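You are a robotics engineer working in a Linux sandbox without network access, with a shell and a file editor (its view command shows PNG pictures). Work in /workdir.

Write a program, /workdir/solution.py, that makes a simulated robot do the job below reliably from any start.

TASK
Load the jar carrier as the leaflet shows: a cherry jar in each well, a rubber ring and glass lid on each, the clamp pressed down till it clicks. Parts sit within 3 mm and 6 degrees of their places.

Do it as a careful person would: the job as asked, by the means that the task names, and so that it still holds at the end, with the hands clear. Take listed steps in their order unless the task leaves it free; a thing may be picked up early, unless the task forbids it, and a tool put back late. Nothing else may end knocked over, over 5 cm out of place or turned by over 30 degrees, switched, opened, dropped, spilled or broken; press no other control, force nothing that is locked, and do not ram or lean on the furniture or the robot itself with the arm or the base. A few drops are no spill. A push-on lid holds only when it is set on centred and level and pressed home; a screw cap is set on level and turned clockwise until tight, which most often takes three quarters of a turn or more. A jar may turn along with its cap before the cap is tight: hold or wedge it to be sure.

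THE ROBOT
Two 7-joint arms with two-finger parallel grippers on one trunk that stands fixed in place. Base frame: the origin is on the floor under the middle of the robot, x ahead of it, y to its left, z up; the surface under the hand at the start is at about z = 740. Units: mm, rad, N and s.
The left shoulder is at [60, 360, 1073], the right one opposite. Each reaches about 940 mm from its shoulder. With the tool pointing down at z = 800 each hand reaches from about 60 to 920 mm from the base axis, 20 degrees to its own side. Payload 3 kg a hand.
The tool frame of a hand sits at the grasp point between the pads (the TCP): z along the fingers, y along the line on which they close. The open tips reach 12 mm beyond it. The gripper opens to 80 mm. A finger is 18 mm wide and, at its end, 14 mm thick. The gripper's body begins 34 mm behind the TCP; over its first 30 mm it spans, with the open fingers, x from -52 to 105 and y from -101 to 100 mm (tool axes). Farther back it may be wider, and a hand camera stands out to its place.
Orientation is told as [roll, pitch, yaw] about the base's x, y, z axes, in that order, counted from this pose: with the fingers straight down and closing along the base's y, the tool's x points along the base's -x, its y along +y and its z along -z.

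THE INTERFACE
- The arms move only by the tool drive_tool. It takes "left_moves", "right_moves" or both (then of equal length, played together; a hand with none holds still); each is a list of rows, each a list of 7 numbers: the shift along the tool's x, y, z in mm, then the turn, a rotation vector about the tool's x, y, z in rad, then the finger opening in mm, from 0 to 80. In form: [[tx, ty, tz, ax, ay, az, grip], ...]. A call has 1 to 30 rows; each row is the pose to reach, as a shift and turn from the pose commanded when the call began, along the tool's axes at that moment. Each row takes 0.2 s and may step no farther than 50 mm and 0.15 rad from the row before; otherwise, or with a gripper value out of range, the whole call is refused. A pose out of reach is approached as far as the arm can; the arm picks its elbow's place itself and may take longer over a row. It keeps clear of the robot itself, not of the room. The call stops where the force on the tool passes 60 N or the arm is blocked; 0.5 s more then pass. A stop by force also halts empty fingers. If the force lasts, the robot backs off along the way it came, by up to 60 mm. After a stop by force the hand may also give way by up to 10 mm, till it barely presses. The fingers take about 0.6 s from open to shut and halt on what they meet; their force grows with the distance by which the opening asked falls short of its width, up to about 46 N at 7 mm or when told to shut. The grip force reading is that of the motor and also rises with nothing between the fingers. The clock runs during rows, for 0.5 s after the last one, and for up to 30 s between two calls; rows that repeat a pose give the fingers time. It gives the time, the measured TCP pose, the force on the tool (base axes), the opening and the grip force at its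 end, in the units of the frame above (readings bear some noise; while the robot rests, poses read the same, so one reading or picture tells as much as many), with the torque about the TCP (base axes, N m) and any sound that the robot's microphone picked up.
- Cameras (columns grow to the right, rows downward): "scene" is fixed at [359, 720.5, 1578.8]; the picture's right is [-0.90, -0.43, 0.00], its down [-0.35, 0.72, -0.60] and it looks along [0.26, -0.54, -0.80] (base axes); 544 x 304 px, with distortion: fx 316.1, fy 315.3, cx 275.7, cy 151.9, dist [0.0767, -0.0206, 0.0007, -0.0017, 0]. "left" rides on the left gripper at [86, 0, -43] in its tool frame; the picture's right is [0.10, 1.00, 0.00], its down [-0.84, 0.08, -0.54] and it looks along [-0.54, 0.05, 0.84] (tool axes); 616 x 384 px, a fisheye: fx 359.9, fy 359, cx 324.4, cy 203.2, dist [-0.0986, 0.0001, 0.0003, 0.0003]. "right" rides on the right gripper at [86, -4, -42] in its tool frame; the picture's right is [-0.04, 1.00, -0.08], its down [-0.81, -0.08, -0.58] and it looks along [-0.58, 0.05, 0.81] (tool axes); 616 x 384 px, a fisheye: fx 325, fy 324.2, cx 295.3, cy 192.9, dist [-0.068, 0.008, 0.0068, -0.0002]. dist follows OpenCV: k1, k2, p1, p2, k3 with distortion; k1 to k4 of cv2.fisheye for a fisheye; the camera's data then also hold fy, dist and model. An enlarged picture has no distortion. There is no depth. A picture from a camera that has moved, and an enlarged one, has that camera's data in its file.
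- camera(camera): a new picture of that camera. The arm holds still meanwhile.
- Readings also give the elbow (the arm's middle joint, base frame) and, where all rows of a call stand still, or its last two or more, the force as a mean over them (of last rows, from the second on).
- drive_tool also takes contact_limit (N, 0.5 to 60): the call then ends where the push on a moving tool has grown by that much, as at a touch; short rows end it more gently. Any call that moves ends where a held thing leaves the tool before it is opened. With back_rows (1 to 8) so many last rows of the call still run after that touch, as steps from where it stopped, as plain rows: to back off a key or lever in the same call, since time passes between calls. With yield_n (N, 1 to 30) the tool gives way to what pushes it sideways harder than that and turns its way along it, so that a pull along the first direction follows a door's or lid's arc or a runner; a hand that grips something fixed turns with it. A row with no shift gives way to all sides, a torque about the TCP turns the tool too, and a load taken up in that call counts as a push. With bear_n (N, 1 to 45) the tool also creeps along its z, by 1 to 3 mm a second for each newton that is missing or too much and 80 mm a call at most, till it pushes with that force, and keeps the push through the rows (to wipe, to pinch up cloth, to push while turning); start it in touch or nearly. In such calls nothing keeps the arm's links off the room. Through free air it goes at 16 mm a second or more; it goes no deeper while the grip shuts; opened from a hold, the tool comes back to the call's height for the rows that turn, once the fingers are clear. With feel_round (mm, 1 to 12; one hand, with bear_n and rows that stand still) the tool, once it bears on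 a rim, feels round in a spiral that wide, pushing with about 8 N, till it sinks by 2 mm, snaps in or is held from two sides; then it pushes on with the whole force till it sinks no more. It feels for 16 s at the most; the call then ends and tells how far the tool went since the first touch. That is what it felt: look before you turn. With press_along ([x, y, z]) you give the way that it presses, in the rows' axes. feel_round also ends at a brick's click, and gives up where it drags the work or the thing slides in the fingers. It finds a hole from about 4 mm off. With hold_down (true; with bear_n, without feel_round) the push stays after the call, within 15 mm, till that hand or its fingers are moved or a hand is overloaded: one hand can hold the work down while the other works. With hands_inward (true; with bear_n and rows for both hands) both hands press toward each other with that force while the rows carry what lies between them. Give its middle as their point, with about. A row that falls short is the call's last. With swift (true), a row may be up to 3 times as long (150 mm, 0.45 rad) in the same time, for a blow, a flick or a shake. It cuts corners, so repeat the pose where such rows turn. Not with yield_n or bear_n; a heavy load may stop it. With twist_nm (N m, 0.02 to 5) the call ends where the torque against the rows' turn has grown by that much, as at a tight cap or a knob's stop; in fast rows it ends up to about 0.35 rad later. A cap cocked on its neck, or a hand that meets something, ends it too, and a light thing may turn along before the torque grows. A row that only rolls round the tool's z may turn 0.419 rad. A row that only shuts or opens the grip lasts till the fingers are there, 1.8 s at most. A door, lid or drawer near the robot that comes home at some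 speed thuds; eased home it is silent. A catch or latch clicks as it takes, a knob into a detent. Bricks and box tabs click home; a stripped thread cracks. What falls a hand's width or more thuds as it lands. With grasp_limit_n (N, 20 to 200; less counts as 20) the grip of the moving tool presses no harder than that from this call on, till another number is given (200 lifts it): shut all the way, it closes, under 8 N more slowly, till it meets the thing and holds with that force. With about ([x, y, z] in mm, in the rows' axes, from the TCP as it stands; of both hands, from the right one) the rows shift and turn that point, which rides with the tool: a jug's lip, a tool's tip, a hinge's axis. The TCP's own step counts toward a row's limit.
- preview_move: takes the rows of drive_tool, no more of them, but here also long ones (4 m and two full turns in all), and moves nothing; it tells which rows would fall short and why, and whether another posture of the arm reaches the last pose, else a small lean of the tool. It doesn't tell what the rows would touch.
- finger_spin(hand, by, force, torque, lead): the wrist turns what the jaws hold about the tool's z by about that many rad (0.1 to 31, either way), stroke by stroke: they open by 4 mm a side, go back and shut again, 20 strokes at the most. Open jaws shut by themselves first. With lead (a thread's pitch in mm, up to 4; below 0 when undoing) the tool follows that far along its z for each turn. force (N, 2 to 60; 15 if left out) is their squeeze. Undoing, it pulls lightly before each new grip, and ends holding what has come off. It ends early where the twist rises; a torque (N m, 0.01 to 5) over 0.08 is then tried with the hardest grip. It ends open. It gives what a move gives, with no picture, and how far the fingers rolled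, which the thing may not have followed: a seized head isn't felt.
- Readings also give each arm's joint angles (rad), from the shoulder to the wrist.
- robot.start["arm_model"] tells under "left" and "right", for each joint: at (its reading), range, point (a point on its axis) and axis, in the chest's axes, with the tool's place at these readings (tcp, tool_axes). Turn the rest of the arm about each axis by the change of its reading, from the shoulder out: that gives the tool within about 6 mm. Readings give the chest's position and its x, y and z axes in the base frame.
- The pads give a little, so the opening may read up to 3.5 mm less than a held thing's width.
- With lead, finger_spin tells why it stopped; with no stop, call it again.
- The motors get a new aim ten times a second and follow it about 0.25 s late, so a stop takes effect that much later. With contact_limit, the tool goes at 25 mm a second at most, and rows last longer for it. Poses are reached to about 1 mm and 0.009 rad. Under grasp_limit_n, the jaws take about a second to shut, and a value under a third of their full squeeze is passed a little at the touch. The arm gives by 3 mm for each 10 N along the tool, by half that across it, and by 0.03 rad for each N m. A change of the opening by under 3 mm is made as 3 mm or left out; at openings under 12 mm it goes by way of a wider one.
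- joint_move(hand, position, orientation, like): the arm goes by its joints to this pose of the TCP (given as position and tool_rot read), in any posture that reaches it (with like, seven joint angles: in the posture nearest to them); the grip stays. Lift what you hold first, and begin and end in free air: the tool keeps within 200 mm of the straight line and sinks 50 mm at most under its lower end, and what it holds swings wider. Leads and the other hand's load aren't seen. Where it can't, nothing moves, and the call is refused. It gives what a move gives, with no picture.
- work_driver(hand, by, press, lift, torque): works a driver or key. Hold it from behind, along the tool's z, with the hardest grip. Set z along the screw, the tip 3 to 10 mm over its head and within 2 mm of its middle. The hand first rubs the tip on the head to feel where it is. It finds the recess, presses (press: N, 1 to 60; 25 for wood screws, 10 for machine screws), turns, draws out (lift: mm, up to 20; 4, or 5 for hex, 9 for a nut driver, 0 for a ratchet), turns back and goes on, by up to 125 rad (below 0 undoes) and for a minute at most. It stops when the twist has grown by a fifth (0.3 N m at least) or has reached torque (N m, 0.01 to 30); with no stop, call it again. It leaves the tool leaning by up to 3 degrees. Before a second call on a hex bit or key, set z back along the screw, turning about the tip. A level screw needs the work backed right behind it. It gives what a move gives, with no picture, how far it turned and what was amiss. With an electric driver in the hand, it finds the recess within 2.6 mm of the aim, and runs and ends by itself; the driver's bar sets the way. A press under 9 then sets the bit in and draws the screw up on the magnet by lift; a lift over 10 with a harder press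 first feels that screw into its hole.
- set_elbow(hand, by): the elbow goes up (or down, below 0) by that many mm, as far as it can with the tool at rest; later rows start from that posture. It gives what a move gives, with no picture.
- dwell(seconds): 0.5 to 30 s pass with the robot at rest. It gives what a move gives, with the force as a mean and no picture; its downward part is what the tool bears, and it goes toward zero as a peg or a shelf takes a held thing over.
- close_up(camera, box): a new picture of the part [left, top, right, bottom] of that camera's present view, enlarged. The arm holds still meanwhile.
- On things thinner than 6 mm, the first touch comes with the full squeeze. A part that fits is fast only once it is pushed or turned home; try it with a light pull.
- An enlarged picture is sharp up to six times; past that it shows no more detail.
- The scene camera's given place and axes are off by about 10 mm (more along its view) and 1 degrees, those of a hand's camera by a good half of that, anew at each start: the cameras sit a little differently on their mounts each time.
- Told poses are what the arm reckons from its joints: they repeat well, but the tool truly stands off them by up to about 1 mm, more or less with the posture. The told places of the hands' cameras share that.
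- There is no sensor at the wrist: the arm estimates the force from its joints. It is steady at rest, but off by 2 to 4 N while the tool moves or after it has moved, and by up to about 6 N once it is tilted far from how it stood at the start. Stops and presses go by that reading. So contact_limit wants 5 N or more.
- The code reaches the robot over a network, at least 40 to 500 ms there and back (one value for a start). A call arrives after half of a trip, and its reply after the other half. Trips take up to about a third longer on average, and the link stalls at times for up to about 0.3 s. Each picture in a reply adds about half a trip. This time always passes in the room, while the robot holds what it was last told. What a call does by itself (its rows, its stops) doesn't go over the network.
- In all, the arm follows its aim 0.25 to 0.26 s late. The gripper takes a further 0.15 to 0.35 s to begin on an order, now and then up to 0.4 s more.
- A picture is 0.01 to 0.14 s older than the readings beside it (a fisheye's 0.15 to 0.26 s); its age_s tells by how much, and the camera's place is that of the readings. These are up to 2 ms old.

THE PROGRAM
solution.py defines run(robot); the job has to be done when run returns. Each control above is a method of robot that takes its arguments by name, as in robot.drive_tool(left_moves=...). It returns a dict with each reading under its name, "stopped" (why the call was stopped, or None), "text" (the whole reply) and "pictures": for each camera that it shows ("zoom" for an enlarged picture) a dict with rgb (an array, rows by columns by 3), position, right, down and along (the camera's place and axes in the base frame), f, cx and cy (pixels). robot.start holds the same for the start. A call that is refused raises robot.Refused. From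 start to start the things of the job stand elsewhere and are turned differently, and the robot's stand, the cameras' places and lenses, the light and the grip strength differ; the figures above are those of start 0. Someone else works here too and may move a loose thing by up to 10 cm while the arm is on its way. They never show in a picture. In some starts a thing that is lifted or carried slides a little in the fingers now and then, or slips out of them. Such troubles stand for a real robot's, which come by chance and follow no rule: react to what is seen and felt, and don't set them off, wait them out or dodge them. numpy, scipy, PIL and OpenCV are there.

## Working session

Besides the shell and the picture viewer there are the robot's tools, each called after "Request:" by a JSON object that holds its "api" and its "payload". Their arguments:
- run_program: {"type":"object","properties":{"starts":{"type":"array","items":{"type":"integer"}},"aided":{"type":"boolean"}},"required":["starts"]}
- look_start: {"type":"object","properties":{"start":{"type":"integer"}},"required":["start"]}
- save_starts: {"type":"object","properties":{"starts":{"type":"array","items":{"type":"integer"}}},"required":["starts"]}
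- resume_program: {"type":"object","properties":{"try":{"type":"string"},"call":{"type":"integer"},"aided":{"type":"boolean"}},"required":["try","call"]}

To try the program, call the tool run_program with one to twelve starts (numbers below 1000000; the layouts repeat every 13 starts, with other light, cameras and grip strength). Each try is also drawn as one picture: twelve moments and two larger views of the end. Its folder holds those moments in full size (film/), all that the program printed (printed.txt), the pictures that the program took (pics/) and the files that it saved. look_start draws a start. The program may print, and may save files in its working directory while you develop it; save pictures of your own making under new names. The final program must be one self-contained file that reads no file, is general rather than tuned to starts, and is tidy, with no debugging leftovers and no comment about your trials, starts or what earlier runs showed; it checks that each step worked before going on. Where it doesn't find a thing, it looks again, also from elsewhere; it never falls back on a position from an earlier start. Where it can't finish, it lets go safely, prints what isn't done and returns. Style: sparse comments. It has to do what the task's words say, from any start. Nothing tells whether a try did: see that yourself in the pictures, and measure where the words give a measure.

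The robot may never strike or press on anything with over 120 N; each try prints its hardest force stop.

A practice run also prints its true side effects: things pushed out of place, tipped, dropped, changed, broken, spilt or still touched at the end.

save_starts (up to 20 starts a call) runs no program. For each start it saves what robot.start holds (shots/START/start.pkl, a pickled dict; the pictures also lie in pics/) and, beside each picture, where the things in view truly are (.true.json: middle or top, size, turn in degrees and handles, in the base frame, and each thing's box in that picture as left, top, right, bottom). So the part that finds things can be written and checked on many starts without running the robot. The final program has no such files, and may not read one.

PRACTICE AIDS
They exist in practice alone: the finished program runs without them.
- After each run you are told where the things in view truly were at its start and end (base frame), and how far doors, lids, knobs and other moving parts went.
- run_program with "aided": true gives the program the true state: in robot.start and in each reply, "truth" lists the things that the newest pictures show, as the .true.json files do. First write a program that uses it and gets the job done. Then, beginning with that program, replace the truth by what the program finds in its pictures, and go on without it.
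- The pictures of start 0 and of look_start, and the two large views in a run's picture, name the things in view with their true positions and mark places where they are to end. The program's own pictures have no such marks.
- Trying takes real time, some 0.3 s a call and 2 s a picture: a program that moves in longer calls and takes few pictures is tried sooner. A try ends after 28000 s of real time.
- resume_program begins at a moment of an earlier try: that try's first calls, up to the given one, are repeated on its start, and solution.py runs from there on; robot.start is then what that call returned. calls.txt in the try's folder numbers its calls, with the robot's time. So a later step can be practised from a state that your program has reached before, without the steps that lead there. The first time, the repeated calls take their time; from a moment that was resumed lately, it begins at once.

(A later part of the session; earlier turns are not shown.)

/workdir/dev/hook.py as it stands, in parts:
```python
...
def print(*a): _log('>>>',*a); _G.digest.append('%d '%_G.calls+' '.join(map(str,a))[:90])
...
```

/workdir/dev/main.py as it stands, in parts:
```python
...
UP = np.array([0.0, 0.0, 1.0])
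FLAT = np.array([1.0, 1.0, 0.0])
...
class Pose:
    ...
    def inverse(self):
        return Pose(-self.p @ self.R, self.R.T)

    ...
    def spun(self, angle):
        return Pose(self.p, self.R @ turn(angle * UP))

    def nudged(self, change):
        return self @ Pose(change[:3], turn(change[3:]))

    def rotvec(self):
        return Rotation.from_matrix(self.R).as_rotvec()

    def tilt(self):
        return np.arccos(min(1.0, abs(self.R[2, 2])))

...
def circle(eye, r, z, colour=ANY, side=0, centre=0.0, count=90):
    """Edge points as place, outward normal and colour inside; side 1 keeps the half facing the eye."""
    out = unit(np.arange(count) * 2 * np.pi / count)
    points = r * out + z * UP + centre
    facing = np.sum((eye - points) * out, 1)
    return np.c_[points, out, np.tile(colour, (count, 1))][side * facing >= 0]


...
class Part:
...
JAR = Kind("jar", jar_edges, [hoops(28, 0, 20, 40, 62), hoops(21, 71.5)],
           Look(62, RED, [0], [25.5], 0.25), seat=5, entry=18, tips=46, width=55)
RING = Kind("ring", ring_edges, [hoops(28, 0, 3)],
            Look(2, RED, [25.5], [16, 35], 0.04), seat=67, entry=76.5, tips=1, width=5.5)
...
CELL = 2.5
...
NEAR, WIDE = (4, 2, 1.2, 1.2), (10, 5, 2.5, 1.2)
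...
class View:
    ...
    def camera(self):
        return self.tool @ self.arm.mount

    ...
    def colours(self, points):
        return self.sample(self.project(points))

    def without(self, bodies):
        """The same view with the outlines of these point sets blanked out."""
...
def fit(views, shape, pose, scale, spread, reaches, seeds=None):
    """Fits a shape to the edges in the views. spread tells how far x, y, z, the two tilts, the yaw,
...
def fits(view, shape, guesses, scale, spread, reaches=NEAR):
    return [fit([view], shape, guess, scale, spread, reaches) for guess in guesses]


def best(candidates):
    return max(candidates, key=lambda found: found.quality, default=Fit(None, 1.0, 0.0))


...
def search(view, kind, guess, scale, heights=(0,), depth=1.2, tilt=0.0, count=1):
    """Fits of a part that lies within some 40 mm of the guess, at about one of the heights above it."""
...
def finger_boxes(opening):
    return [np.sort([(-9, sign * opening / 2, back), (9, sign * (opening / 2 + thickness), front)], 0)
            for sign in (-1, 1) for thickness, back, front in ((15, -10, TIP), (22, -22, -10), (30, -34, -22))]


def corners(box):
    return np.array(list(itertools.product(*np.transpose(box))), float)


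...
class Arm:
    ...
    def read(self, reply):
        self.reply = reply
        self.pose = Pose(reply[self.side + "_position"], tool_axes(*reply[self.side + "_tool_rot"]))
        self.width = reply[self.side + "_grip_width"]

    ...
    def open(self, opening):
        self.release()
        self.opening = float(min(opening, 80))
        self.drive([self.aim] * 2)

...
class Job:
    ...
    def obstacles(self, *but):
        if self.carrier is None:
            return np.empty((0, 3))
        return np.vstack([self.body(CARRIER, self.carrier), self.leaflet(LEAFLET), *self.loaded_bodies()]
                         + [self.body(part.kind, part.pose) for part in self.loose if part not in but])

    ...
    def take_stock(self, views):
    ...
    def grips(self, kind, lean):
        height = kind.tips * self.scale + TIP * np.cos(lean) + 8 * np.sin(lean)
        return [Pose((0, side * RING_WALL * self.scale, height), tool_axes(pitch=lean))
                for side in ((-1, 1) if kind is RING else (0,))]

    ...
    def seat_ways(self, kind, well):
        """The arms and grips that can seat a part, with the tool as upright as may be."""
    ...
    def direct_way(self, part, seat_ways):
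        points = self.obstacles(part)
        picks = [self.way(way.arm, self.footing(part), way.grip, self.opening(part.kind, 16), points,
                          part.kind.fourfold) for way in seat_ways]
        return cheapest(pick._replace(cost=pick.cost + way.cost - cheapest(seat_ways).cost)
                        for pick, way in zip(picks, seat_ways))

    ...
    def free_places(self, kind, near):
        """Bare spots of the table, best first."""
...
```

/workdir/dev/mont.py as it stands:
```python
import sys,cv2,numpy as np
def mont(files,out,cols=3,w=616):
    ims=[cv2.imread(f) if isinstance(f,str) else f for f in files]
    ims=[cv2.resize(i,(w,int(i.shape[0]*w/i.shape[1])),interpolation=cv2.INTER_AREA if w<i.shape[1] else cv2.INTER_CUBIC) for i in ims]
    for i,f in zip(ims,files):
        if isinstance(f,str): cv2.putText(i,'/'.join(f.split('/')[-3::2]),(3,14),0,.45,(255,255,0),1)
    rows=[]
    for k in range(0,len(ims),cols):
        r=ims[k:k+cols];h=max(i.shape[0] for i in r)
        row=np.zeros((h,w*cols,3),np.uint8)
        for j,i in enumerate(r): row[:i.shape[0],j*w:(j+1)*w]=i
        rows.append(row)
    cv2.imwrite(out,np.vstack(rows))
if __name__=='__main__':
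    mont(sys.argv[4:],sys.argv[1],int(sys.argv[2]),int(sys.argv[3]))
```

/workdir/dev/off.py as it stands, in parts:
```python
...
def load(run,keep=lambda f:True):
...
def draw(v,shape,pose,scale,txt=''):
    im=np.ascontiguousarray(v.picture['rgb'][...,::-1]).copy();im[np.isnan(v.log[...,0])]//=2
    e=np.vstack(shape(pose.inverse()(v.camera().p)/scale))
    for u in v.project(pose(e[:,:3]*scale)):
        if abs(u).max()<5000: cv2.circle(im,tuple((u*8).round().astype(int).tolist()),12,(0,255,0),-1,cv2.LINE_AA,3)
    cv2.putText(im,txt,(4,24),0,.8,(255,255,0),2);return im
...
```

View /workdir/pics/m3008.png

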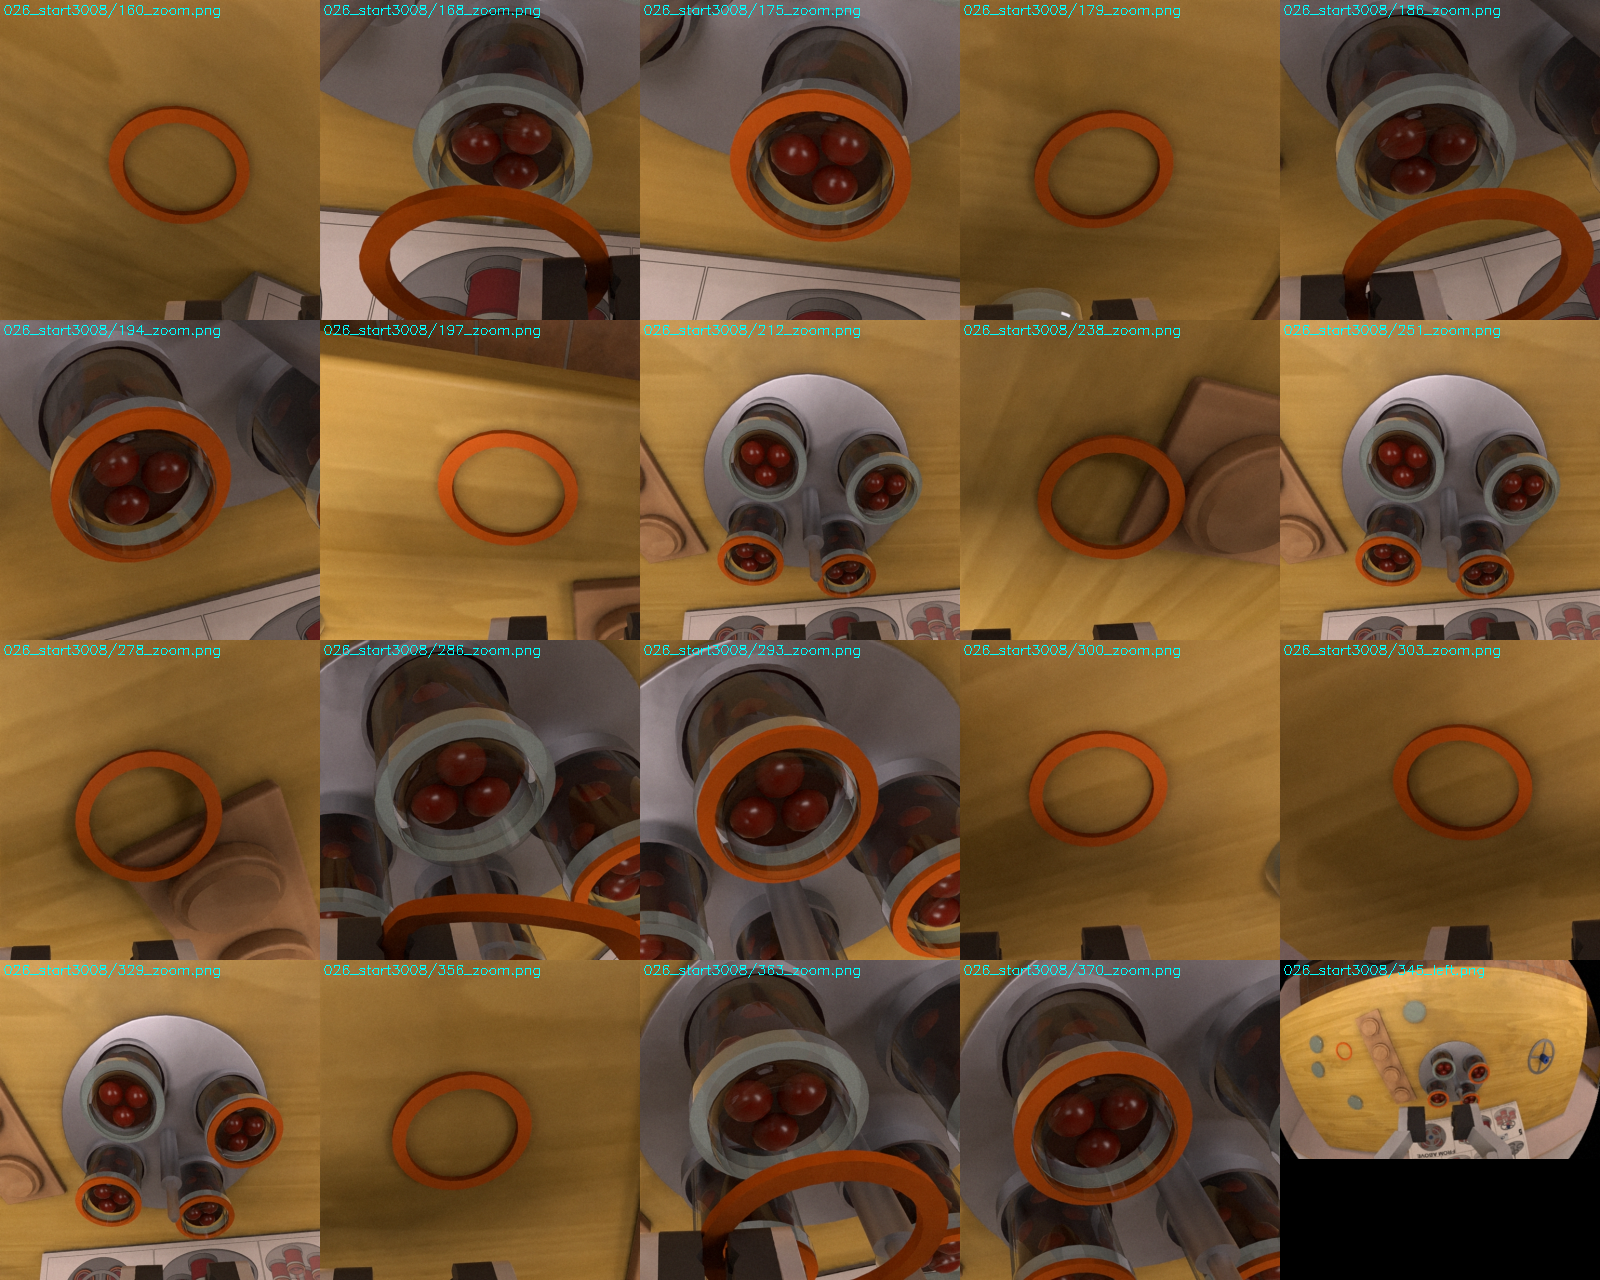

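```bash
cd /workdir/dev; cat > t_3008.py <<'E'
from off import *
import json
R='/workdir/runs/026_start3008/pics/'
S=pickle.load(open('/workdir/shots/3008/start.pkl','rb'))
class Rb: start=S
job=Job(Rb);arms={a.side:a for a in job.arms}
def V(n,side,cam='zoom'):
    p=json.load(open(R+'%03d_%s.json'%(n,cam)));p['rgb']=cv2.imread(R+'%03d_%s.png'%(n,cam))[...,::-1];v=View(arms[side],p)
    return v if cam=='zoom' else v.without(v.tool(corners(b+[[-2],[2]])) for b in finger_boxes(80 if n<30 else 20))
table=745.
for side,ns,c in(('right',(48,50,53,55,58,60),None),('left',(70,73,75,78,80,84),None)):
    vs=[V(n,side) for n in ns];cam=vs[3].camera();pic=vs[3].picture;h,w=vs[3].log.shape[:2]
    d=cam.R@[(w/2-pic['cx'])/pic['f'],(h/2-pic['cy'])/pic['f'],1];c=cam.p+d*(table-cam.p[2])/d[2]
    seeds=[best(search(v,RING,Pose(c),1.06,(-12,0,12),depth=5)).pose for v in vs]
    f=fit(vs,ring_edges,Pose(seeds[0].p*FLAT+table*UP),1.06,(20,20,0,.05,.05,0,.05,4,4,8,.008,.008,.008),(12,2.5,1.2,.8),seeds)
    print(side,f.pose.p,f.scale,f.quality);job.scale=f.scale
job.table=table
sv=lambda r,l:[V(n,'right','right') for n in r]+[V(n,'left','left') for n in l]
A=sv((4,6,9,11),(17,19,22,24));B=sv((257,259,261,264),(269,271,273,275))
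ims=[]
for views in(A,B):
    job.take_stock(views);job.calibrated=True;job.carrier=Pose((582,362,table)).spun(np.radians(-9))
    print([(p.kind.name,p.pose.p[:2]) for p in job.loose])
    if views is B: job.loose=[p for p in job.loose if p.kind is not RING]
    job.loaded=[(JAR,w) for w in range(4)]+[(RING,0),(RING,3)]
    ways=job.seat_ways(RING,2);print([(w.arm.side,round(w.cost),w.grip.tilt()) for w in ways])
    arm=arms['right'];grip=job.grips(RING,0)[0];pts=job.obstacles();got=[]
    for place in job.free_places(RING,np.array([480,-204,0.])):
        way=job.way(arm,place,grip,18,pts)
        if way.cost<15 and job.direct_way(Part(RING,place),ways).cost<8: got.append(place.p)
        if len(got)>7: break
    print(np.array(got))
    mos=np.exp(np.nanmedian([v.colours(job.ground) for v in views],0))-12
    im=np.nan_to_num(mos).clip(0,255).astype(np.uint8)[...,::-1].copy();cl=cv2.cvtColor((job.clutter*255).astype(np.uint8),8)
    for i in(im,cl):
        for g in got[:3]: cv2.circle(i,tuple(((g-job.ground[0,0])/CELL)[1::-1].astype(int).tolist()),12,(0,255,0),1)
        ims.append(i[::-1,::-1][80:,80:560])
mont(ims,'/workdir/pics/show.png',2,800)
E
python t_3008.py
```

```text
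right [346.7  41.6 745. ] 1.0611095301170617 0.9722222222222222
left [576.7  24.2 745. ] 1.0616835258221409 0.9555555555555556
[('jar', array([422.5, 507.5])), ('jar', array([405. , 397.5])), ('jar', array([362.5, 660. ])), ('jar', array([290., 560.])), ('clamp', array([530., 695.])), ('ring', array([ 477.5, -205. ])), ('ring', array([575. ,  22.5])), ('ring', array([345.,  40.])), ('ring', array([762.5, 125. ])), ('lid', array([ 550. , -102.5])), ('lid', array([685. ,  22.5])), ('lid', array([457.5, -80. ])), ('lid', array([387.5, 247.5]))]
[('left', 18, np.float64(0.0)), ('left', 19, np.float64(0.0))]
[[465.  30. 745.]
 [450.  30. 745.]
 [480.  15. 745.]
 [480.  30. 745.]
 [465.  15. 745.]
 [450.  15. 745.]
 [435.  15. 745.]
 [480.  45. 745.]]
[('clamp', array([530. , 697.5])), ('ring', array([ 477.5, -202.5])), ('ring', array([377.5, 100. ])), ('lid', array([ 550., -100.])), ('lid', array([387.5, 252.5])), ('lid', array([457.5, -75. ])), ('lid', array([682.5,  22.5]))]
[('left', 18, np.float64(0.0)), ('left', 19, np.float64(0.0))]
[[375. -15. 745.]
 [495.  30. 745.]
 [390.   0. 745.]
 [510.  45. 745.]
 [375.   0. 745.]
 [510.  30. 745.]
 [495.  45. 745.]
 [525.  45. 745.]]
```

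View /workdir/pics/show.png

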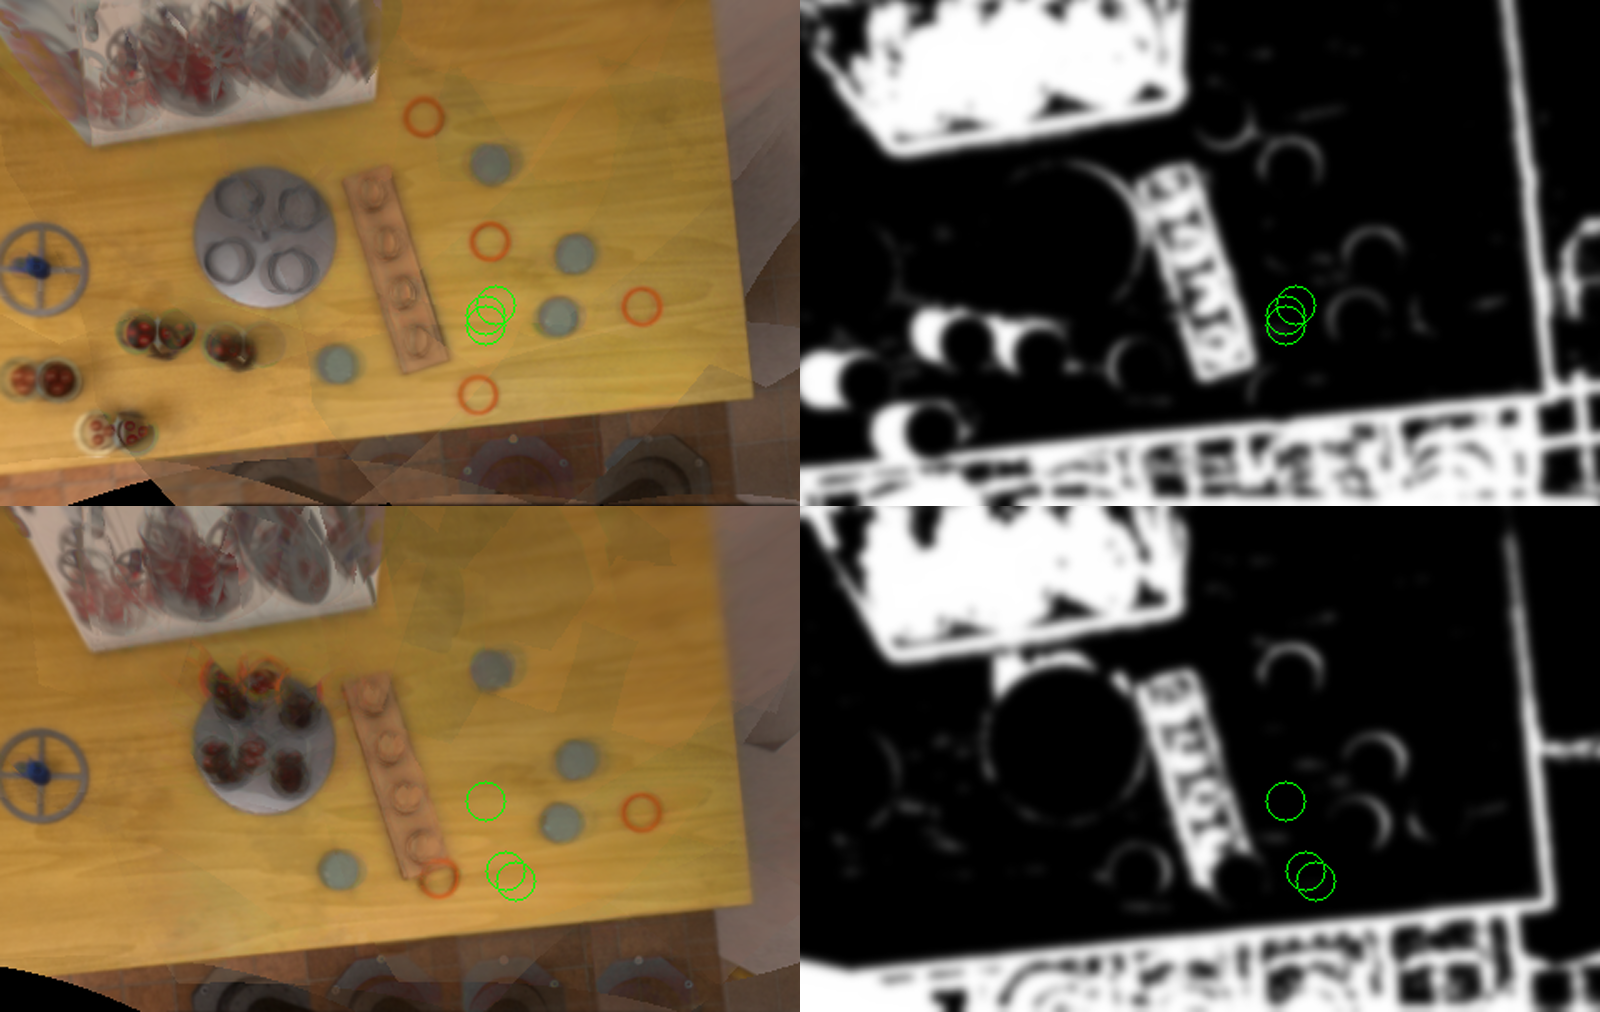

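```bash
cd /workdir; sed -n 250,280p runs/026_start3008/calls.txt; cat > solution.py <<'E'
def run(robot):
    print(robot.start["text"][-1500:])
    robot.camera(camera="right")
    robot.close_up(camera="right", box=[170, 130, 430, 380])
    robot.close_up(camera="scene", box=[330, 30, 450, 130])
E
```

```text
250 583.7 s close_up
251 586.1 s drive_tool
252 589.8 s drive_tool
253 591.8 s joint_move
254 594.0 s joint_move
255 598.4 s drive_tool
256 598.7 s close_up
257 600.2 s drive_tool
258 602.9 s drive_tool
259 603.3 s close_up
260 607.0 s drive_tool
261 610.4 s drive_tool
262 611.7 s drive_tool
263 614.4 s drive_tool
264 616.1 s drive_tool
265 620.1 s drive_tool
266 623.8 s drive_tool
267 627.3 s drive_tool
268 630.6 s drive_tool
269 633.8 s drive_tool
270 635.1 s set_elbow
271 638.7 s drive_tool
272 641.5 s drive_tool
273 645.9 s drive_tool
274 647.3 s set_elbow
275 650.6 s drive_tool
276 655.7 s drive_tool
277 657.2 s drive_tool
278 658.8 s drive_tool
279 664.9 s drive_tool
280 667.4 s joint_move
```

Request:
{"api": "resume_program", "payload": {"try": "026_start3008", "call": 266, "aided": true}}

```text
start 3008: the program ran to its end; ended at 626 s after 3 calls; force stops 0; side effects: cherry ring1 is still touched; picture: runs/028_start3008/film.png
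truly, at the start (base frame, mm): jar carrier middle [582.0, 362.0, 810.0], turned -99.0 degrees; cherry jar middle [408.0, 399.0, 783.0], turned -3.0 degrees; rubber ring middle [347.0, 42.0, 746.0], turned 42.0 degrees; glass lid middle [391.0, 252.0, 752.0], turned 117.0 degrees; cherry jar middle [295.0, 561.0, 783.0], turned 158.0 degrees; rubber ring middle [480.0, -204.0, 746.0], turned -49.0 degrees; glass lid middle [462.0, -78.0, 752.0], turned -90.0 degrees; cherry jar middle [424.0, 510.0, 783.0], turned -33.0 degrees; rubber ring middle [577.0, 24.0, 746.0], turned 66.0 degrees; glass lid middle [554.0, -101.0, 752.0], turned -45.0 degrees; cherry jar middle [363.0, 661.0, 783.0], turned -67.0 degrees; rubber ring middle [764.0, 124.0, 747.0], turned 102.0 degrees; glass lid middle [688.0, 23.0, 752.0], turned 98.0 degrees; lid clamp middle [534.0, 697.0, 760.0], turned 89.0 degrees; leaflet middle [849.0, 425.0, 880.0], turned -81.0 degrees; ring stand middle [534.0, 166.0, 757.0], turned -72.0 degrees
truly, at the end (base frame, mm): jar carrier middle [582.0, 362.0, 810.0], turned -99.0 degrees; cherry jar middle [636.0, 402.0, 788.0], turned 33.0 degrees; rubber ring middle [543.0, 417.0, 818.0], turned -30.0 degrees; glass lid middle [391.0, 252.0, 752.0], turned 117.0 degrees; cherry jar middle [543.0, 416.0, 788.0], turned -121.0 degrees; rubber ring middle [497.0, 34.0, 757.0], turned -46.0 degrees; glass lid middle [462.0, -78.0, 752.0], turned -90.0 degrees; cherry jar middle [621.0, 309.0, 788.0], turned -20.0 degrees; rubber ring middle [621.0, 309.0, 818.0], turned 44.0 degrees; glass lid middle [554.0, -101.0, 752.0], turned -45.0 degrees; cherry jar middle [528.0, 322.0, 788.0], turned -1.0 degrees; rubber ring middle [636.0, 402.0, 818.0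], turned 79.0 degrees; glass lid middle [688.0, 23.0, 752.0], turned 98.0 degrees; lid clamp middle [534.0, 697.0, 760.0], turned 89.0 degrees; ring stand middle [534.0, 166.0, 757.0], turned -72.0 degrees
clock: 623.8
left_position: [340.0, 570.1, 1099.6]
left_tool_rot: [0.004, -0.003, 0.0]
left_wrist_force: [1.9, 2.1, 0.8]
left_ft_torque: [-0.19, 0.06, -0.07]
left_grip_width: 16.3
left_gripper_force: 0.1
left_joint angles: [-0.621, -0.651, -0.021, 2.608, -0.014, 1.182, -0.632]
left_elbow: [-42.9, 288.0, 1374.1]
right_position: [502.1, 56.2, 775.7]
right_tool_rot: [-0.002, 0.002, -0.26]
right_wrist_force: [0.1, 0.9, -0.2]
right_ft_torque: [0.15, -0.2, -0.17]
right_grip_width: 5.6
right_gripper_force: 20.0
right_joint angles: [0.67, 0.651, 0.082, 1.97, -0.096, 0.525, 1.079]
right_elbow: [256.9, -195.1, 1273.9]
right joints allow a turn about the tool's z of: [1.571, -5.236]
chest position: [0.1, 0.1, 1073.0]
chest axes: [[1.0, 0.0, 0.0], [0.0, 1.0, 0.0], [0.0, 0.0, 1.0]]
stopped in row 14 (right hand): the force on the tool changed by as much as was asked; the commanded pose now lies on the row's line, as far along as the tool got
```

```bash
cd /workdir; cp dev/main.py solution.py; python - <<'E'
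import re,glob,collections,numpy as np
np.set_printoptions(precision=1,suppress=True,linewidth=200)
D=collections.defaultdict(list)
for p in sorted(glob.glob('runs/0[12][3-9]_*/log.txt')):
    if p[5:8] not in('016','017','019','023','024'): continue
    ctx=None;n=0
    for l in open(p):
        m=re.match(r'\[\d+ \d+s\] (\w+) (.*)',l)
        if m:
            if m[1]=='load': kind=m[2].split()[0]
            ctx=m[1] if m[1] in('touch_table','press','reseat_ring') else m[1]+' '+kind if m[1] in('pick','put','set_down') else m[1];n=0
        m=re.match(r'\s+lower (\d+) left (\S+) xy .* F \[(.*)\] (.*)',l)
        if m and m[4].strip(): D[ctx].append((float(m[2]),float(m[3].replace(',',' ').split()[2]),p[5:-8],m[1]))
for k,v in sorted(D.items()):
    a=np.array([x[:2] for x in v]);print(k,len(v),'left',np.percentile(a[:,0],[0,5,50,95,100]),'Fz',np.percentile(a[:,1],[0,5,50,95,100]))
    print('      ',sorted(v)[-4:])
E
```

```text
pick clamp 50 left [-2.2 -1.4 -0.1  0.5  0.5] Fz [-2.4 -1.   0.6  2.1  3.3]
       [(0.5, -1.3, '023_start124', '409'), (0.5, 0.3, '023_start123', '306'), (0.5, 0.9, '024_start9', '359'), (0.5, 1.1, '023_start117', '346')]
pick jar 1 left [25.5 25.5 25.5 25.5 25.5] Fz [-2. -2. -2. -2. -2.]
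       [(25.5, -2.0, '019_start108', '76')]
pick lid 182 left [-0.9 -0.4  0.   0.7 14.3] Fz [-2.7 -1.4  0.8  2.9  4.5]
       [(0.9, -1.3, '016_start7', '272'), (0.9, 4.5, '024_start9', '271'), (7.5, 0.8, '016_start24', '393'), (14.3, 2.5, '019_start102', '236')]
pick ring 210 left [-3.2 -0.4  0.   0.5  0.8] Fz [-3.4 -1.5  0.9  2.7  5. ]
       [(0.7, 0.9, '023_start117', '140'), (0.8, -2.0, '023_start123', '163'), (0.8, -0.7, '016_start7', '134'), (0.8, 1.0, '023_start123', '197')]
press 223 left [-2.6 -1.3  0.   0.5  1.9] Fz [-6.1 -2.5  1.   4.   7.5]
       [(1.1, -1.3, '019_start111', '651'), (1.4, -3.3, '019_start111', '535'), (1.4, -2.6, '019_start111', '550'), (1.9, -0.6, '019_start111', '565')]
put clamp 45 left [-1.2 -0.2  1.7  3.1 34.1] Fz [-4.6 -3.8 -0.2  2.1  2.5]
       [(2.9, 1.4, '023_start115', '408'), (3.1, -1.5, '016_start5', '389'), (34.1, -1.3, '017_start3', '492'), (34.1, -0.4, '017_start3', '487')]
put jar 161 left [-1.4 -0.7  0.1  1.  12.3] Fz [-5.  -3.4 -0.6  1.7  3.5]
       [(1.2, 0.8, '019_start104', '139'), (1.2, 1.3, '019_start104', '124'), (12.1, -0.7, '017_start3', '139'), (12.3, 0.0, '017_start3', '134')]
put lid 150 left [-1.2 -1.  -0.5  0.2  0.5] Fz [-2.  -1.2  0.6  2.4  4.3]
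       [(0.4, 0.7, '017_start3', '398'), (0.4, 1.6, '023_start114', '249'), (0.5, -1.5, '019_start108', '283'), (0.5, -1.2, '019_start106', '304')]
put ring 159 left [-3.1 -2.3 -1.2 -0.3  3.9] Fz [-3.  -1.1  0.8  2.9  3.8]
       [(0.2, 0.9, '023_start120', '135'), (0.3, 0.3, '019_start111', '192'), (0.3, 2.0, '023_start120', '152'), (3.9, 2.2, '019_start110', '169')]
set_down clamp 12 left [-1.3 -0.8  0.6  1.1  1.2] Fz [-4.2 -3.   0.7  3.2  3.6]
       [(0.8, 1.1, '019_start111', '381'), (0.9, 2.8, '019_start111', '816'), (1.0, 0.4, '019_start111', '304'), (1.2, 1.1, '023_start124', '398')]
set_down jar 2 left [0.5 0.5 0.6 0.7 0.7] Fz [-2.9 -2.7 -1.   0.7  0.9]
       [(0.5, -2.9, '017_start3', '76'), (0.7, 0.9, '017_start2', '77')]
set_down lid 19 left [-1.4 -1.2 -0.3  0.6  1.2] Fz [-1.8 -1.5  0.8  2.3  2.6]
       [(0.1, 1.2, '019_start108', '350'), (0.2, 0.4, '019_start108', '316'), (0.5, 1.3, '019_start104', '366'), (1.2, 0.2, '019_start110', '271')]
set_down ring 43 left [-3.2 -2.7 -0.4  0.2  0.3] Fz [-2.9 -1.5  0.4  2.4  4.4]
       [(0.1, 1.1, '016_start28', '186'), (0.2, -2.9, '016_start24', '249'), (0.2, 0.8, '017_start2', '181'), (0.3, 0.4, '023_start117', '147')]
touch_table 80 left [14.7 15.5 25.9 34.4 34.9] Fz [-3.4 -0.9  0.7  2.6  3. ]
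       [(34.5, 0.2, '023_start115', '32'), (34.7, -3.4, '016_start24', '31'), (34.9, -0.6, '019_start102', '23'), (34.9, 1.7, '019_start102', '31')]
```

```bash
cd /workdir; cat > solution.py <<'E'
def run(robot):
    def down(n, step, lim):
        r = robot.drive_tool(right_moves=[[0, 0, step * (i + 1), 0, 0, 0, 0] for i in range(n)], contact_limit=lim)
        print("  down", lim, r["right_position"], r["right_wrist_force"], r["text"][r["text"].find("stopped"):][:18])
        return r["right_position"][2]
    for trial in range(4):
        z = 999
        for _ in range(4):
            last, z = z, down(26, 2, 6)
            if last - z < 1.2:
                break
        robot.drive_tool(right_moves=[[0, 0, -20, 0, 0, 0, 0], [0, 0, -40, 0, 0, 0, 0], [0, 0, -40, 0, 0, 0, 0]])
        s = 1 if trial % 2 else -1
        r = robot.drive_tool(right_moves=[[0, s * y, 0, 0, 0, 0, 0] for y in (20, 40, 40, 20, 0, 0)])
        print("up", r["right_position"], r["right_wrist_force"])
E
```

```text
(no output)
```

Request:
{"api": "resume_program", "payload": {"try": "026_start3008", "call": 266}}

```text
start 3008: the program ran to its end; ended at 665 s after 17 calls; force stops 0; side effects: cherry ring1 is still touched; picture: runs/029_start3008/film.png
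truly, at the start (base frame, mm): jar carrier middle [582.0, 362.0, 810.0], turned -99.0 degrees; cherry jar middle [408.0, 399.0, 783.0], turned -3.0 degrees; rubber ring middle [347.0, 42.0, 746.0], turned 42.0 degrees; glass lid middle [391.0, 252.0, 752.0], turned 117.0 degrees; cherry jar middle [295.0, 561.0, 783.0], turned 158.0 degrees; rubber ring middle [480.0, -204.0, 746.0], turned -49.0 degrees; glass lid middle [462.0, -78.0, 752.0], turned -90.0 degrees; cherry jar middle [424.0, 510.0, 783.0], turned -33.0 degrees; rubber ring middle [577.0, 24.0, 746.0], turned 66.0 degrees; glass lid middle [554.0, -101.0, 752.0], turned -45.0 degrees; cherry jar middle [363.0, 661.0, 783.0], turned -67.0 degrees; rubber ring middle [764.0, 124.0, 747.0], turned 102.0 degrees; glass lid middle [688.0, 23.0, 752.0], turned 98.0 degrees; lid clamp middle [534.0, 697.0, 760.0], turned 89.0 degrees; leaflet middle [849.0, 425.0, 880.0], turned -81.0 degrees; ring stand middle [534.0, 166.0, 757.0], turned -72.0 degrees
truly, at the end (base frame, mm): jar carrier middle [582.0, 362.0, 810.0], turned -99.0 degrees; cherry jar middle [636.0, 402.0, 788.0], turned 33.0 degrees; rubber ring middle [543.0, 417.0, 818.0], turned -30.0 degrees; glass lid middle [391.0, 252.0, 752.0], turned 117.0 degrees; cherry jar middle [543.0, 416.0, 788.0], turned -121.0 degrees; rubber ring middle [495.0, 32.0, 787.0], turned -51.0 degrees; glass lid middle [462.0, -78.0, 752.0], turned -90.0 degrees; cherry jar middle [621.0, 309.0, 788.0], turned -20.0 degrees; rubber ring middle [621.0, 309.0, 818.0], turned 44.0 degrees; glass lid middle [554.0, -101.0, 752.0], turned -45.0 degrees; cherry jar middle [528.0, 322.0, 788.0], turned -1.0 degrees; rubber ring middle [636.0, 402.0, 818.0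], turned 79.0 degrees; glass lid middle [688.0, 23.0, 752.0], turned 98.0 degrees; lid clamp middle [534.0, 697.0, 760.0], turned 89.0 degrees; ring stand middle [534.0, 166.0, 757.0], turned -72.0 degrees
  down 6 [502.3, 56.1, 762.9] [1.5, 1.5, 1.0] stopped in row 9 (
  down 6 [502.8, 55.9, 761.5] [0.2, 1.6, 1.6] stopped in row 3 (
  down 6 [502.4, 56.0, 761.0] [2.0, 1.4, -0.2] stopped in row 4 (
up [502.0, 55.5, 800.6] [-0.4, -1.1, 0.5]
  down 6 [502.3, 55.8, 760.7] [-1.0, 0.7, 1.8] stopped in row 23 
  down 6 [503.1, 56.1, 759.9] [0.8, 1.0, 0.8] stopped in row 4 (
up [502.0, 55.6, 799.8] [-0.1, 2.1, 0.6]
  down 6 [502.4, 55.8, 759.4] [-0.8, 0.6, 1.8] stopped in row 23 
  down 6 [502.4, 55.7, 759.2] [-0.9, 0.9, 1.7] stopped in row 3 (
up [501.6, 55.5, 798.8] [0.3, -1.1, 0.3]
  down 6 [502.6, 55.6, 759.3] [-0.4, 0.8, 0.7] stopped in row 23 
  down 6 [502.5, 55.6, 759.3] [-0.9, 0.2, 0.4] stopped in row 3 (
up [502.3, 55.8, 798.9] [-0.4, 2.0, -0.7]
```

```bash
cd /workdir; cp dev/main.py solution.py; ls runs/028_start3008/pics | tail -8; python dev/mont.py pics/m28.png 3 520 $(ls runs/028_start3008/pics/*.png | tail -3)
```

```text
313_right.json
313_right.png
314_zoom.json
314_zoom.png
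315_zoom.json
315_zoom.png
```

View /workdir/pics/m28.png

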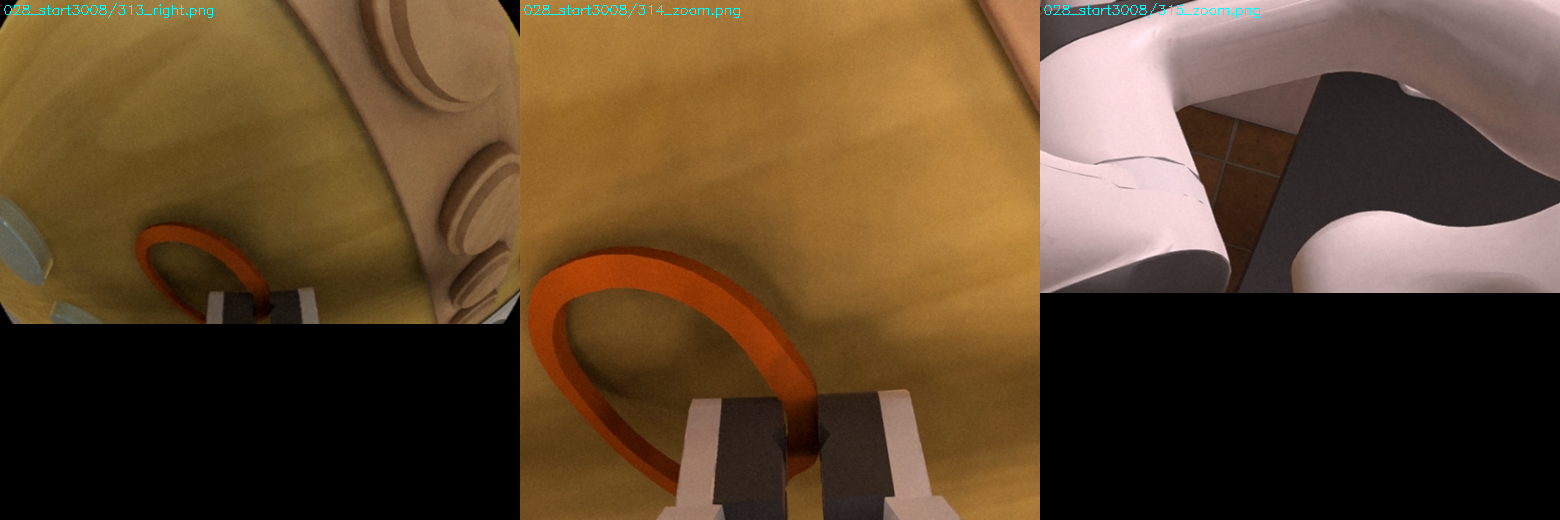

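```bash
cd /workdir/dev; cat > t_rh.py <<'E'
from off import *
import json
def test(v,guess,s):
    a=fit([v],ring_edges,guess,s,(2,.3,2,.1,.1),NEAR)
    F=fits(v,ring_edges,[guess.nudged(np.array([0,0,0,0,t,0])) for t in np.arange(-4,5)*.2],s,(2,.3,2,.1,.1))
    b=best(F);d=lambda f:(guess.inverse()@f.pose)
    return 'q %.2f rot %s | q %.2f rot %s p %s'%(a.quality,np.degrees(d(a).rotvec()),b.quality,np.degrees(d(b).rotvec()),d(b).p),b
for f in load('*',lambda f:f['where']=='check_hold' and f['name']=='ring'):
    print(f['run'],f['call'],'%.0f'%np.degrees(f['v'].tool.tilt()),test(f['v'],Pose(*f['guess']),f['scale'])[0])
exec(open('t_3008.py').read().split('job.table=table')[0])
R='/workdir/runs/028_start3008/pics/'
v=V(314,'right');v=v.without(v.tool(corners(b+[[-2],[2]])) for b in finger_boxes(5.6));ims=[]
for g in job.grips(RING,0):
    guess=v.tool@g.inverse();t,b=test(v,guess,job.scale);print(t);ims+=[draw(v,ring_edges,guess,job.scale),draw(v,ring_edges,b.pose,job.scale)]
mont(ims,'/workdir/pics/show.png',4,380)
E
python t_rh.py
```

```text
011_start3 159 0 q 0.96 rot [ 1.7 -1.6  0. ] | q 0.96 rot [ 1.7 -1.6  0. ] p [ 1.4  0.2 -1.5]
011_start3 176 0 q 0.20 rot [-0.5 -2.8 -0. ] | q 0.32 rot [ -0.1 -30.1  -0. ] p [ 0.7 -0.1  1.6]
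011_start3 194 0 q 0.24 rot [ 0.9 -2.6 -0. ] | q 0.24 rot [  2.9 -33.1   0.9] p [-0.3  0.1  2.5]
011_start3 210 0 q 0.95 rot [ 2.  -1.2 -0. ] | q 0.99 rot [ 2.  -1.1 -0.2] p [ 2.3  0.3 -2.6]
011_start3 226 0 q 0.88 rot [ 2.1 -0.9 -0. ] | q 0.90 rot [ 2.1 -1.   0.2] p [ 0.7  0.2 -1.3]
012_start0 232 20 q 0.98 rot [4.9 0.8 0. ] | q 0.99 rot [ 4.6  1.2 -0.5] p [ 3.9  0.4 -2.9]
012_start0 255 0 q 1.00 rot [ 5.5  0.7 -0. ] | q 1.00 rot [5.6 0.4 0.6] p [ 1.5 -0.1 -0.5]
012_start0 270 0 q 0.96 rot [-1.3 -0.1 -0. ] | q 0.96 rot [-1.3 -0.1 -0. ] p [ 2.4 -0.2 -0.4]
012_start0 288 0 q 0.22 rot [1.9 2.2 0. ] | q 0.36 rot [ -3.2 -35.1  -1. ] p [2.  0.  0.8]
012_start0 307 0 q 0.78 rot [-1.3 -2.4  0. ] | q 0.80 rot [ 0.3 -1.9 -0. ] p [ 2.9 -0.3 -1.4]
012_start0 324 0 q 0.78 rot [-1.6  0.4  0. ] | q 0.80 rot [-1.5  0.5  0.2] p [ 0.8 -0.2  0.3]
012_start0 341 0 q 0.85 rot [ 1.2 -0.6  0. ] | q 0.86 rot [ 1.2 -0.4 -0.1] p [ 1.6  0.2 -0.9]
012_start1 160 0 q 0.95 rot [0.5 1.9 0. ] | q 0.95 rot [0.5 1.9 0. ] p [ 0.  -0.1 -0.3]
012_start1 178 0 q 0.95 rot [ 4.7 -0.2 -0. ] | q 0.95 rot [ 4.7 -0.2 -0. ] p [ 2.2  0.3 -1.5]
012_start10 190 0 q 0.86 rot [1.5 0.1 0. ] | q 0.86 rot [1.5 0.1 0. ] p [2.4 0.2 0.4]
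012_start10 226 0 q 0.93 rot [-1.4  0.3  0. ] | q 0.93 rot [-1.4  0.3  0. ] p [ 2.1 -0.2 -1.4]
012_start10 244 0 q 1.00 rot [ 3.6 -2.7 -0. ] | q 1.00 rot [ 3.6 -2.7 -0. ] p [2.7 0.2 1. ]
012_start10 286 0 q 0.95 rot [ 1.4 -0.6 -0. ] | q 0.95 rot [ 1.4 -0.6 -0. ] p [3.  0.2 1.2]
012_start11 130 0 q 0.86 rot [-1.3 -2.1  0. ] | q 0.86 rot [-1.3 -2.1  0. ] p [ 0.9 -0.1  1.9]
012_start11 148 0 q 0.94 rot [ 3.6 -0.4  0. ] | q 0.94 rot [ 3.6 -0.4  0. ] p [ 1.   0.2 -1.5]
012_start11 164 0 q 0.95 rot [ 1.9 -0.8  0. ] | q 0.95 rot [ 1.9 -0.8  0. ] p [1.9 0.2 0. ]
012_start11 183 0 q 0.52 rot [-4.9  2.   0. ] | q 0.53 rot [-6.4 -3.7 -0.6] p [ 0.5 -0.1  0.1]
012_start11 201 0 q 0.91 rot [7.4 1.4 0. ] | q 0.91 rot [7.4 1.4 0. ] p [ 1.4  0.2 -2. ]
012_start12 130 0 q 0.98 rot [6.3 1.6 0. ] | q 0.98 rot [6.3 1.6 0. ] p [ 1.8  0.2 -0.7]
012_start12 148 0 q 0.92 rot [ 2.9 -1.4 -0. ] | q 0.93 rot [ 2.8 -1.3 -0.3] p [ 2.4  0.3 -0.6]
012_start12 166 0 q 0.56 rot [-9.9  0.8 -0. ] | q 0.56 rot [-9.9  0.8 -0. ] p [ 1.5 -0.1 -1.6]
012_start12 190 0 q 0.96 rot [ 7.9 -4.5 -0. ] | q 0.97 rot [ 7.9 -4.4 -0.8] p [ 0.7  0.2 -0.4]
012_start2 130 29 q 1.00 rot [ 1.  -1.1 -0. ] | q 1.00 rot [ 1.  -1.1 -0. ] p [ 4.2  0.3 -1. ]
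012_start2 146 0 q 0.88 rot [1.3 0.5 0. ] | q 0.88 rot [ 1.2  0.5 -0.1] p [2.  0.2 0.4]
012_start2 170 0 q 0.97 rot [-1.9  0.5  0. ] | q 0.97 rot [-1.9  0.5  0. ] p [ 0.7 -0.2 -1.1]
012_start2 186 0 q 0.10 rot [ 3.1  1.6 -0. ] | q 0.19 rot [-3.7 12.9  0.4] p [-2.1 -0.1  0.8]
012_start2 205 0 q 0.73 rot [-4.3 -0.5  0. ] | q 0.79 rot [-3.2 -0.2  0.3] p [ 1.6 -0.2 -0.3]
012_start2 241 0 q 0.80 rot [-0.7 -1.4 -0. ] | q 0.80 rot [-0.7 -1.4 -0. ] p [2.4 0.2 0.5]
012_start8 156 0 q 0.99 rot [-1.6 -0.2  0. ] | q 0.99 rot [-1.6 -0.2  0. ] p [-0.4 -0.1 -0.7]
012_start8 174 0 q 0.89 rot [ 0.8 -1.4  0. ] | q 0.90 rot [ 0.8 -1.5  0.1] p [ 1.   0.2 -1.4]
012_start8 197 0 q 0.22 rot [-0.8 -4.   0. ] | q 0.41 rot [-1.  27.1  0.2] p [ 1.3 -0.   0.3]
012_start8 215 38 q 0.98 rot [ 0.5 -1.6  0. ] | q 1.00 rot [ 0.2 -1.1 -0. ] p [-3.4  0.3 -0.7]
012_start8 230 0 q 0.85 rot [-5.4 -1.9 -0. ] | q 0.85 rot [-5.4 -1.9 -0. ] p [ 0.7 -0.1 -1.6]
012_start9 337 0 q 0.88 rot [ 1.6 -0.2  0. ] | q 0.88 rot [ 1.6 -0.2  0. ] p [ 2.4  0.2 -1. ]
012_start9 354 28 q 0.89 rot [-5.9  1.1  0. ] | q 0.89 rot [-5.9  1.1  0. ] p [ 2.5 -0.2 -1.5]
012_start9 369 0 q 0.91 rot [-2.7  0.2 -0. ] | q 0.91 rot [-2.7  0.2 -0. ] p [ 0.8 -0.1 -0.6]
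012_start9 404 0 q 0.50 rot [-5.8 -2.9 -0. ] | q 0.50 rot [-5.8 -2.9 -0. ] p [ 0.6 -0.  -0.9]
012_start9 422 0 q 0.96 rot [-0.9  1.   0. ] | q 0.96 rot [-0.9  1.   0. ] p [ 0.1 -0.2 -0.4]
012_start9 438 0 q 0.83 rot [-1.9  0.1  0. ] | q 0.83 rot [-1.9  0.1  0. ] p [-0.2 -0.1 -2. ]
015_start4 195 29 q 1.00 rot [4.3 1.3 0. ] | q 1.00 rot [4.4 1.1 0.4] p [-1.4  0.2 -1.7]
016_start1 208 28 q 1.00 rot [ 4.3 -1.7  0. ] | q 1.00 rot [ 4.3 -1.9  0.4] p [-1.3 -0.1 -2.1]
016_start22 176 29 q 1.00 rot [-4.1 -0.6 -0. ] | q 1.00 rot [-4.2 -0.8 -0.4] p [-2.5 -0.  -1.6]
016_start26 142 20 q 1.00 rot [ 3.5  0.6 -0. ] | q 1.00 rot [ 3.5  0.6 -0. ] p [ 3.1  0.3 -1.2]
016_start28 138 29 q 1.00 rot [ 0.2 -0.7  0. ] | q 1.00 rot [ 0.3 -0.9  0. ] p [ 2.8  0.2 -1.4]
016_start7 139 29 q 0.91 rot [6.2 1.  0. ] | q 0.93 rot [ 6.   1.3 -0.6] p [ 3.5  0.3 -1.5]
016_start8 247 37 q 1.00 rot [ 2.9  0.8 -0. ] | q 1.00 rot [3.1 0.4 0.3] p [-3.8  0.2 -1.7]
017_start2 180 28 q 1.00 rot [ 0.6  0.4 -0. ] | q 1.00 rot [ 0.6  0.4 -0. ] p [ 3.6  0.2 -0.1]
019_start100 153 29 q 0.89 rot [-4.2 -1.2  0. ] | q 0.90 rot [-4.1 -0.8  0.4] p [-2.  -0.2 -0.8]
019_start102 167 20 q 1.00 rot [ 2.1 -0.8  0. ] | q 1.00 rot [ 2.2 -1.   0.2] p [ 0.7  0.  -1.2]
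019_start104 204 20 q 1.00 rot [-3.2 -2.3 -0. ] | q 1.00 rot [-3.2 -2.3 -0. ] p [ 0.8 -0.3 -3.5]
019_start105 195 29 q 1.00 rot [ 4.2 -1.1  0. ] | q 1.00 rot [ 4.4 -1.4  0.4] p [-0.7  0.1 -1.4]
019_start106 139 29 q 1.00 rot [ 0.2 -0.1  0. ] | q 1.00 rot [ 0.5 -0.5  0. ] p [ 2.5  0.2 -2.1]
019_start108 225 29 q 0.95 rot [3.5 0.4 0. ] | q 0.96 rot [ 3.2  0.8 -0.3] p [-0.7  0.4 -2.7]
019_start111 137 29 q 0.99 rot [ 4.8 -2.3  0. ] | q 0.99 rot [ 4.8 -2.3  0. ] p [-2.6  0.3 -2.6]
020_start4 325 28 q 1.00 rot [ 4.9  1.8 -0. ] | q 1.00 rot [4.9 1.6 0.5] p [-1.1 -0.  -1.8]
020_start7 144 29 q 0.94 rot [ 5.3 -2.  -0. ] | q 0.94 rot [ 5.4 -2.2  0.5] p [-3.3  0.1 -2.8]
023_start112 234 37 q 1.00 rot [ 0.5  0.8 -0. ] | q 1.00 rot [0.6 0.5 0.1] p [-4.3 -0.  -0.4]
023_start113 171 29 q 1.00 rot [-4.9 -0.2 -0. ] | q 1.00 rot [-4.9 -0.2 -0. ] p [-2.5 -0.1 -1.2]
023_start117 146 20 q 1.00 rot [4.1 1.1 0. ] | q 1.00 rot [4.1 1.1 0. ] p [ 2.2  0.2 -0.6]
023_start118 238 29 q 1.00 rot [ 4.4 -1.2 -0. ] | q 1.00 rot [ 4.4 -1.4  0.4] p [-0.6  0.  -2.6]
023_start119 138 29 q 1.00 rot [ 1.2 -1.3  0. ] | q 1.00 rot [ 1.4 -1.5  0.1] p [ 3.3  0.1 -1.2]
023_start121 244 29 q 0.96 rot [3.5 0.8 0. ] | q 0.97 rot [ 3.6  1.1 -0.4] p [-1.5  0.3 -3. ]
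023_start124 177 29 q 1.00 rot [-0.4 -0.3  0. ] | q 1.00 rot [-0.3 -0.5 -0. ] p [ 3.1  0.1 -0.8]
023_start124 249 8 q 1.00 rot [ 1.4 -2.4  0. ] | q 1.00 rot [ 1.5 -2.5  0.1] p [ 3.2  0.2 -1.7]
024_start9 173 37 q 0.98 rot [5.4 0.6 0. ] | q 0.99 rot [ 4.9  1.3 -0.5] p [ 2.8  0.3 -2.4]
025_start9 205 37 q 0.95 rot [ 4.  -1.4 -0. ] | q 0.98 rot [ 3.1 -0.5 -0.3] p [ 4.   0.3 -2.3]
025_start9 223 8 q 0.46 rot [3.2 0.3 0. ] | q 0.46 rot [3.2 0.3 0. ] p [ 3.   0.1 -1.2]
right [346.7  41.6 745. ] 1.0611095301170617 0.9722222222222222
left [576.7  24.2 745. ] 1.0616835258221409 0.9555555555555556
q 0.04 rot [ 0.8 -0.9 -0. ] | q 0.08 rot [  2.7 -11.5   0.3] p [-0.3 -0.  -0.4]
q 0.22 rot [-3.2  0.6  0. ] | q 0.78 rot [  6.7 -28.3   2.1] p [ 0.1 -0.   1.6]
```

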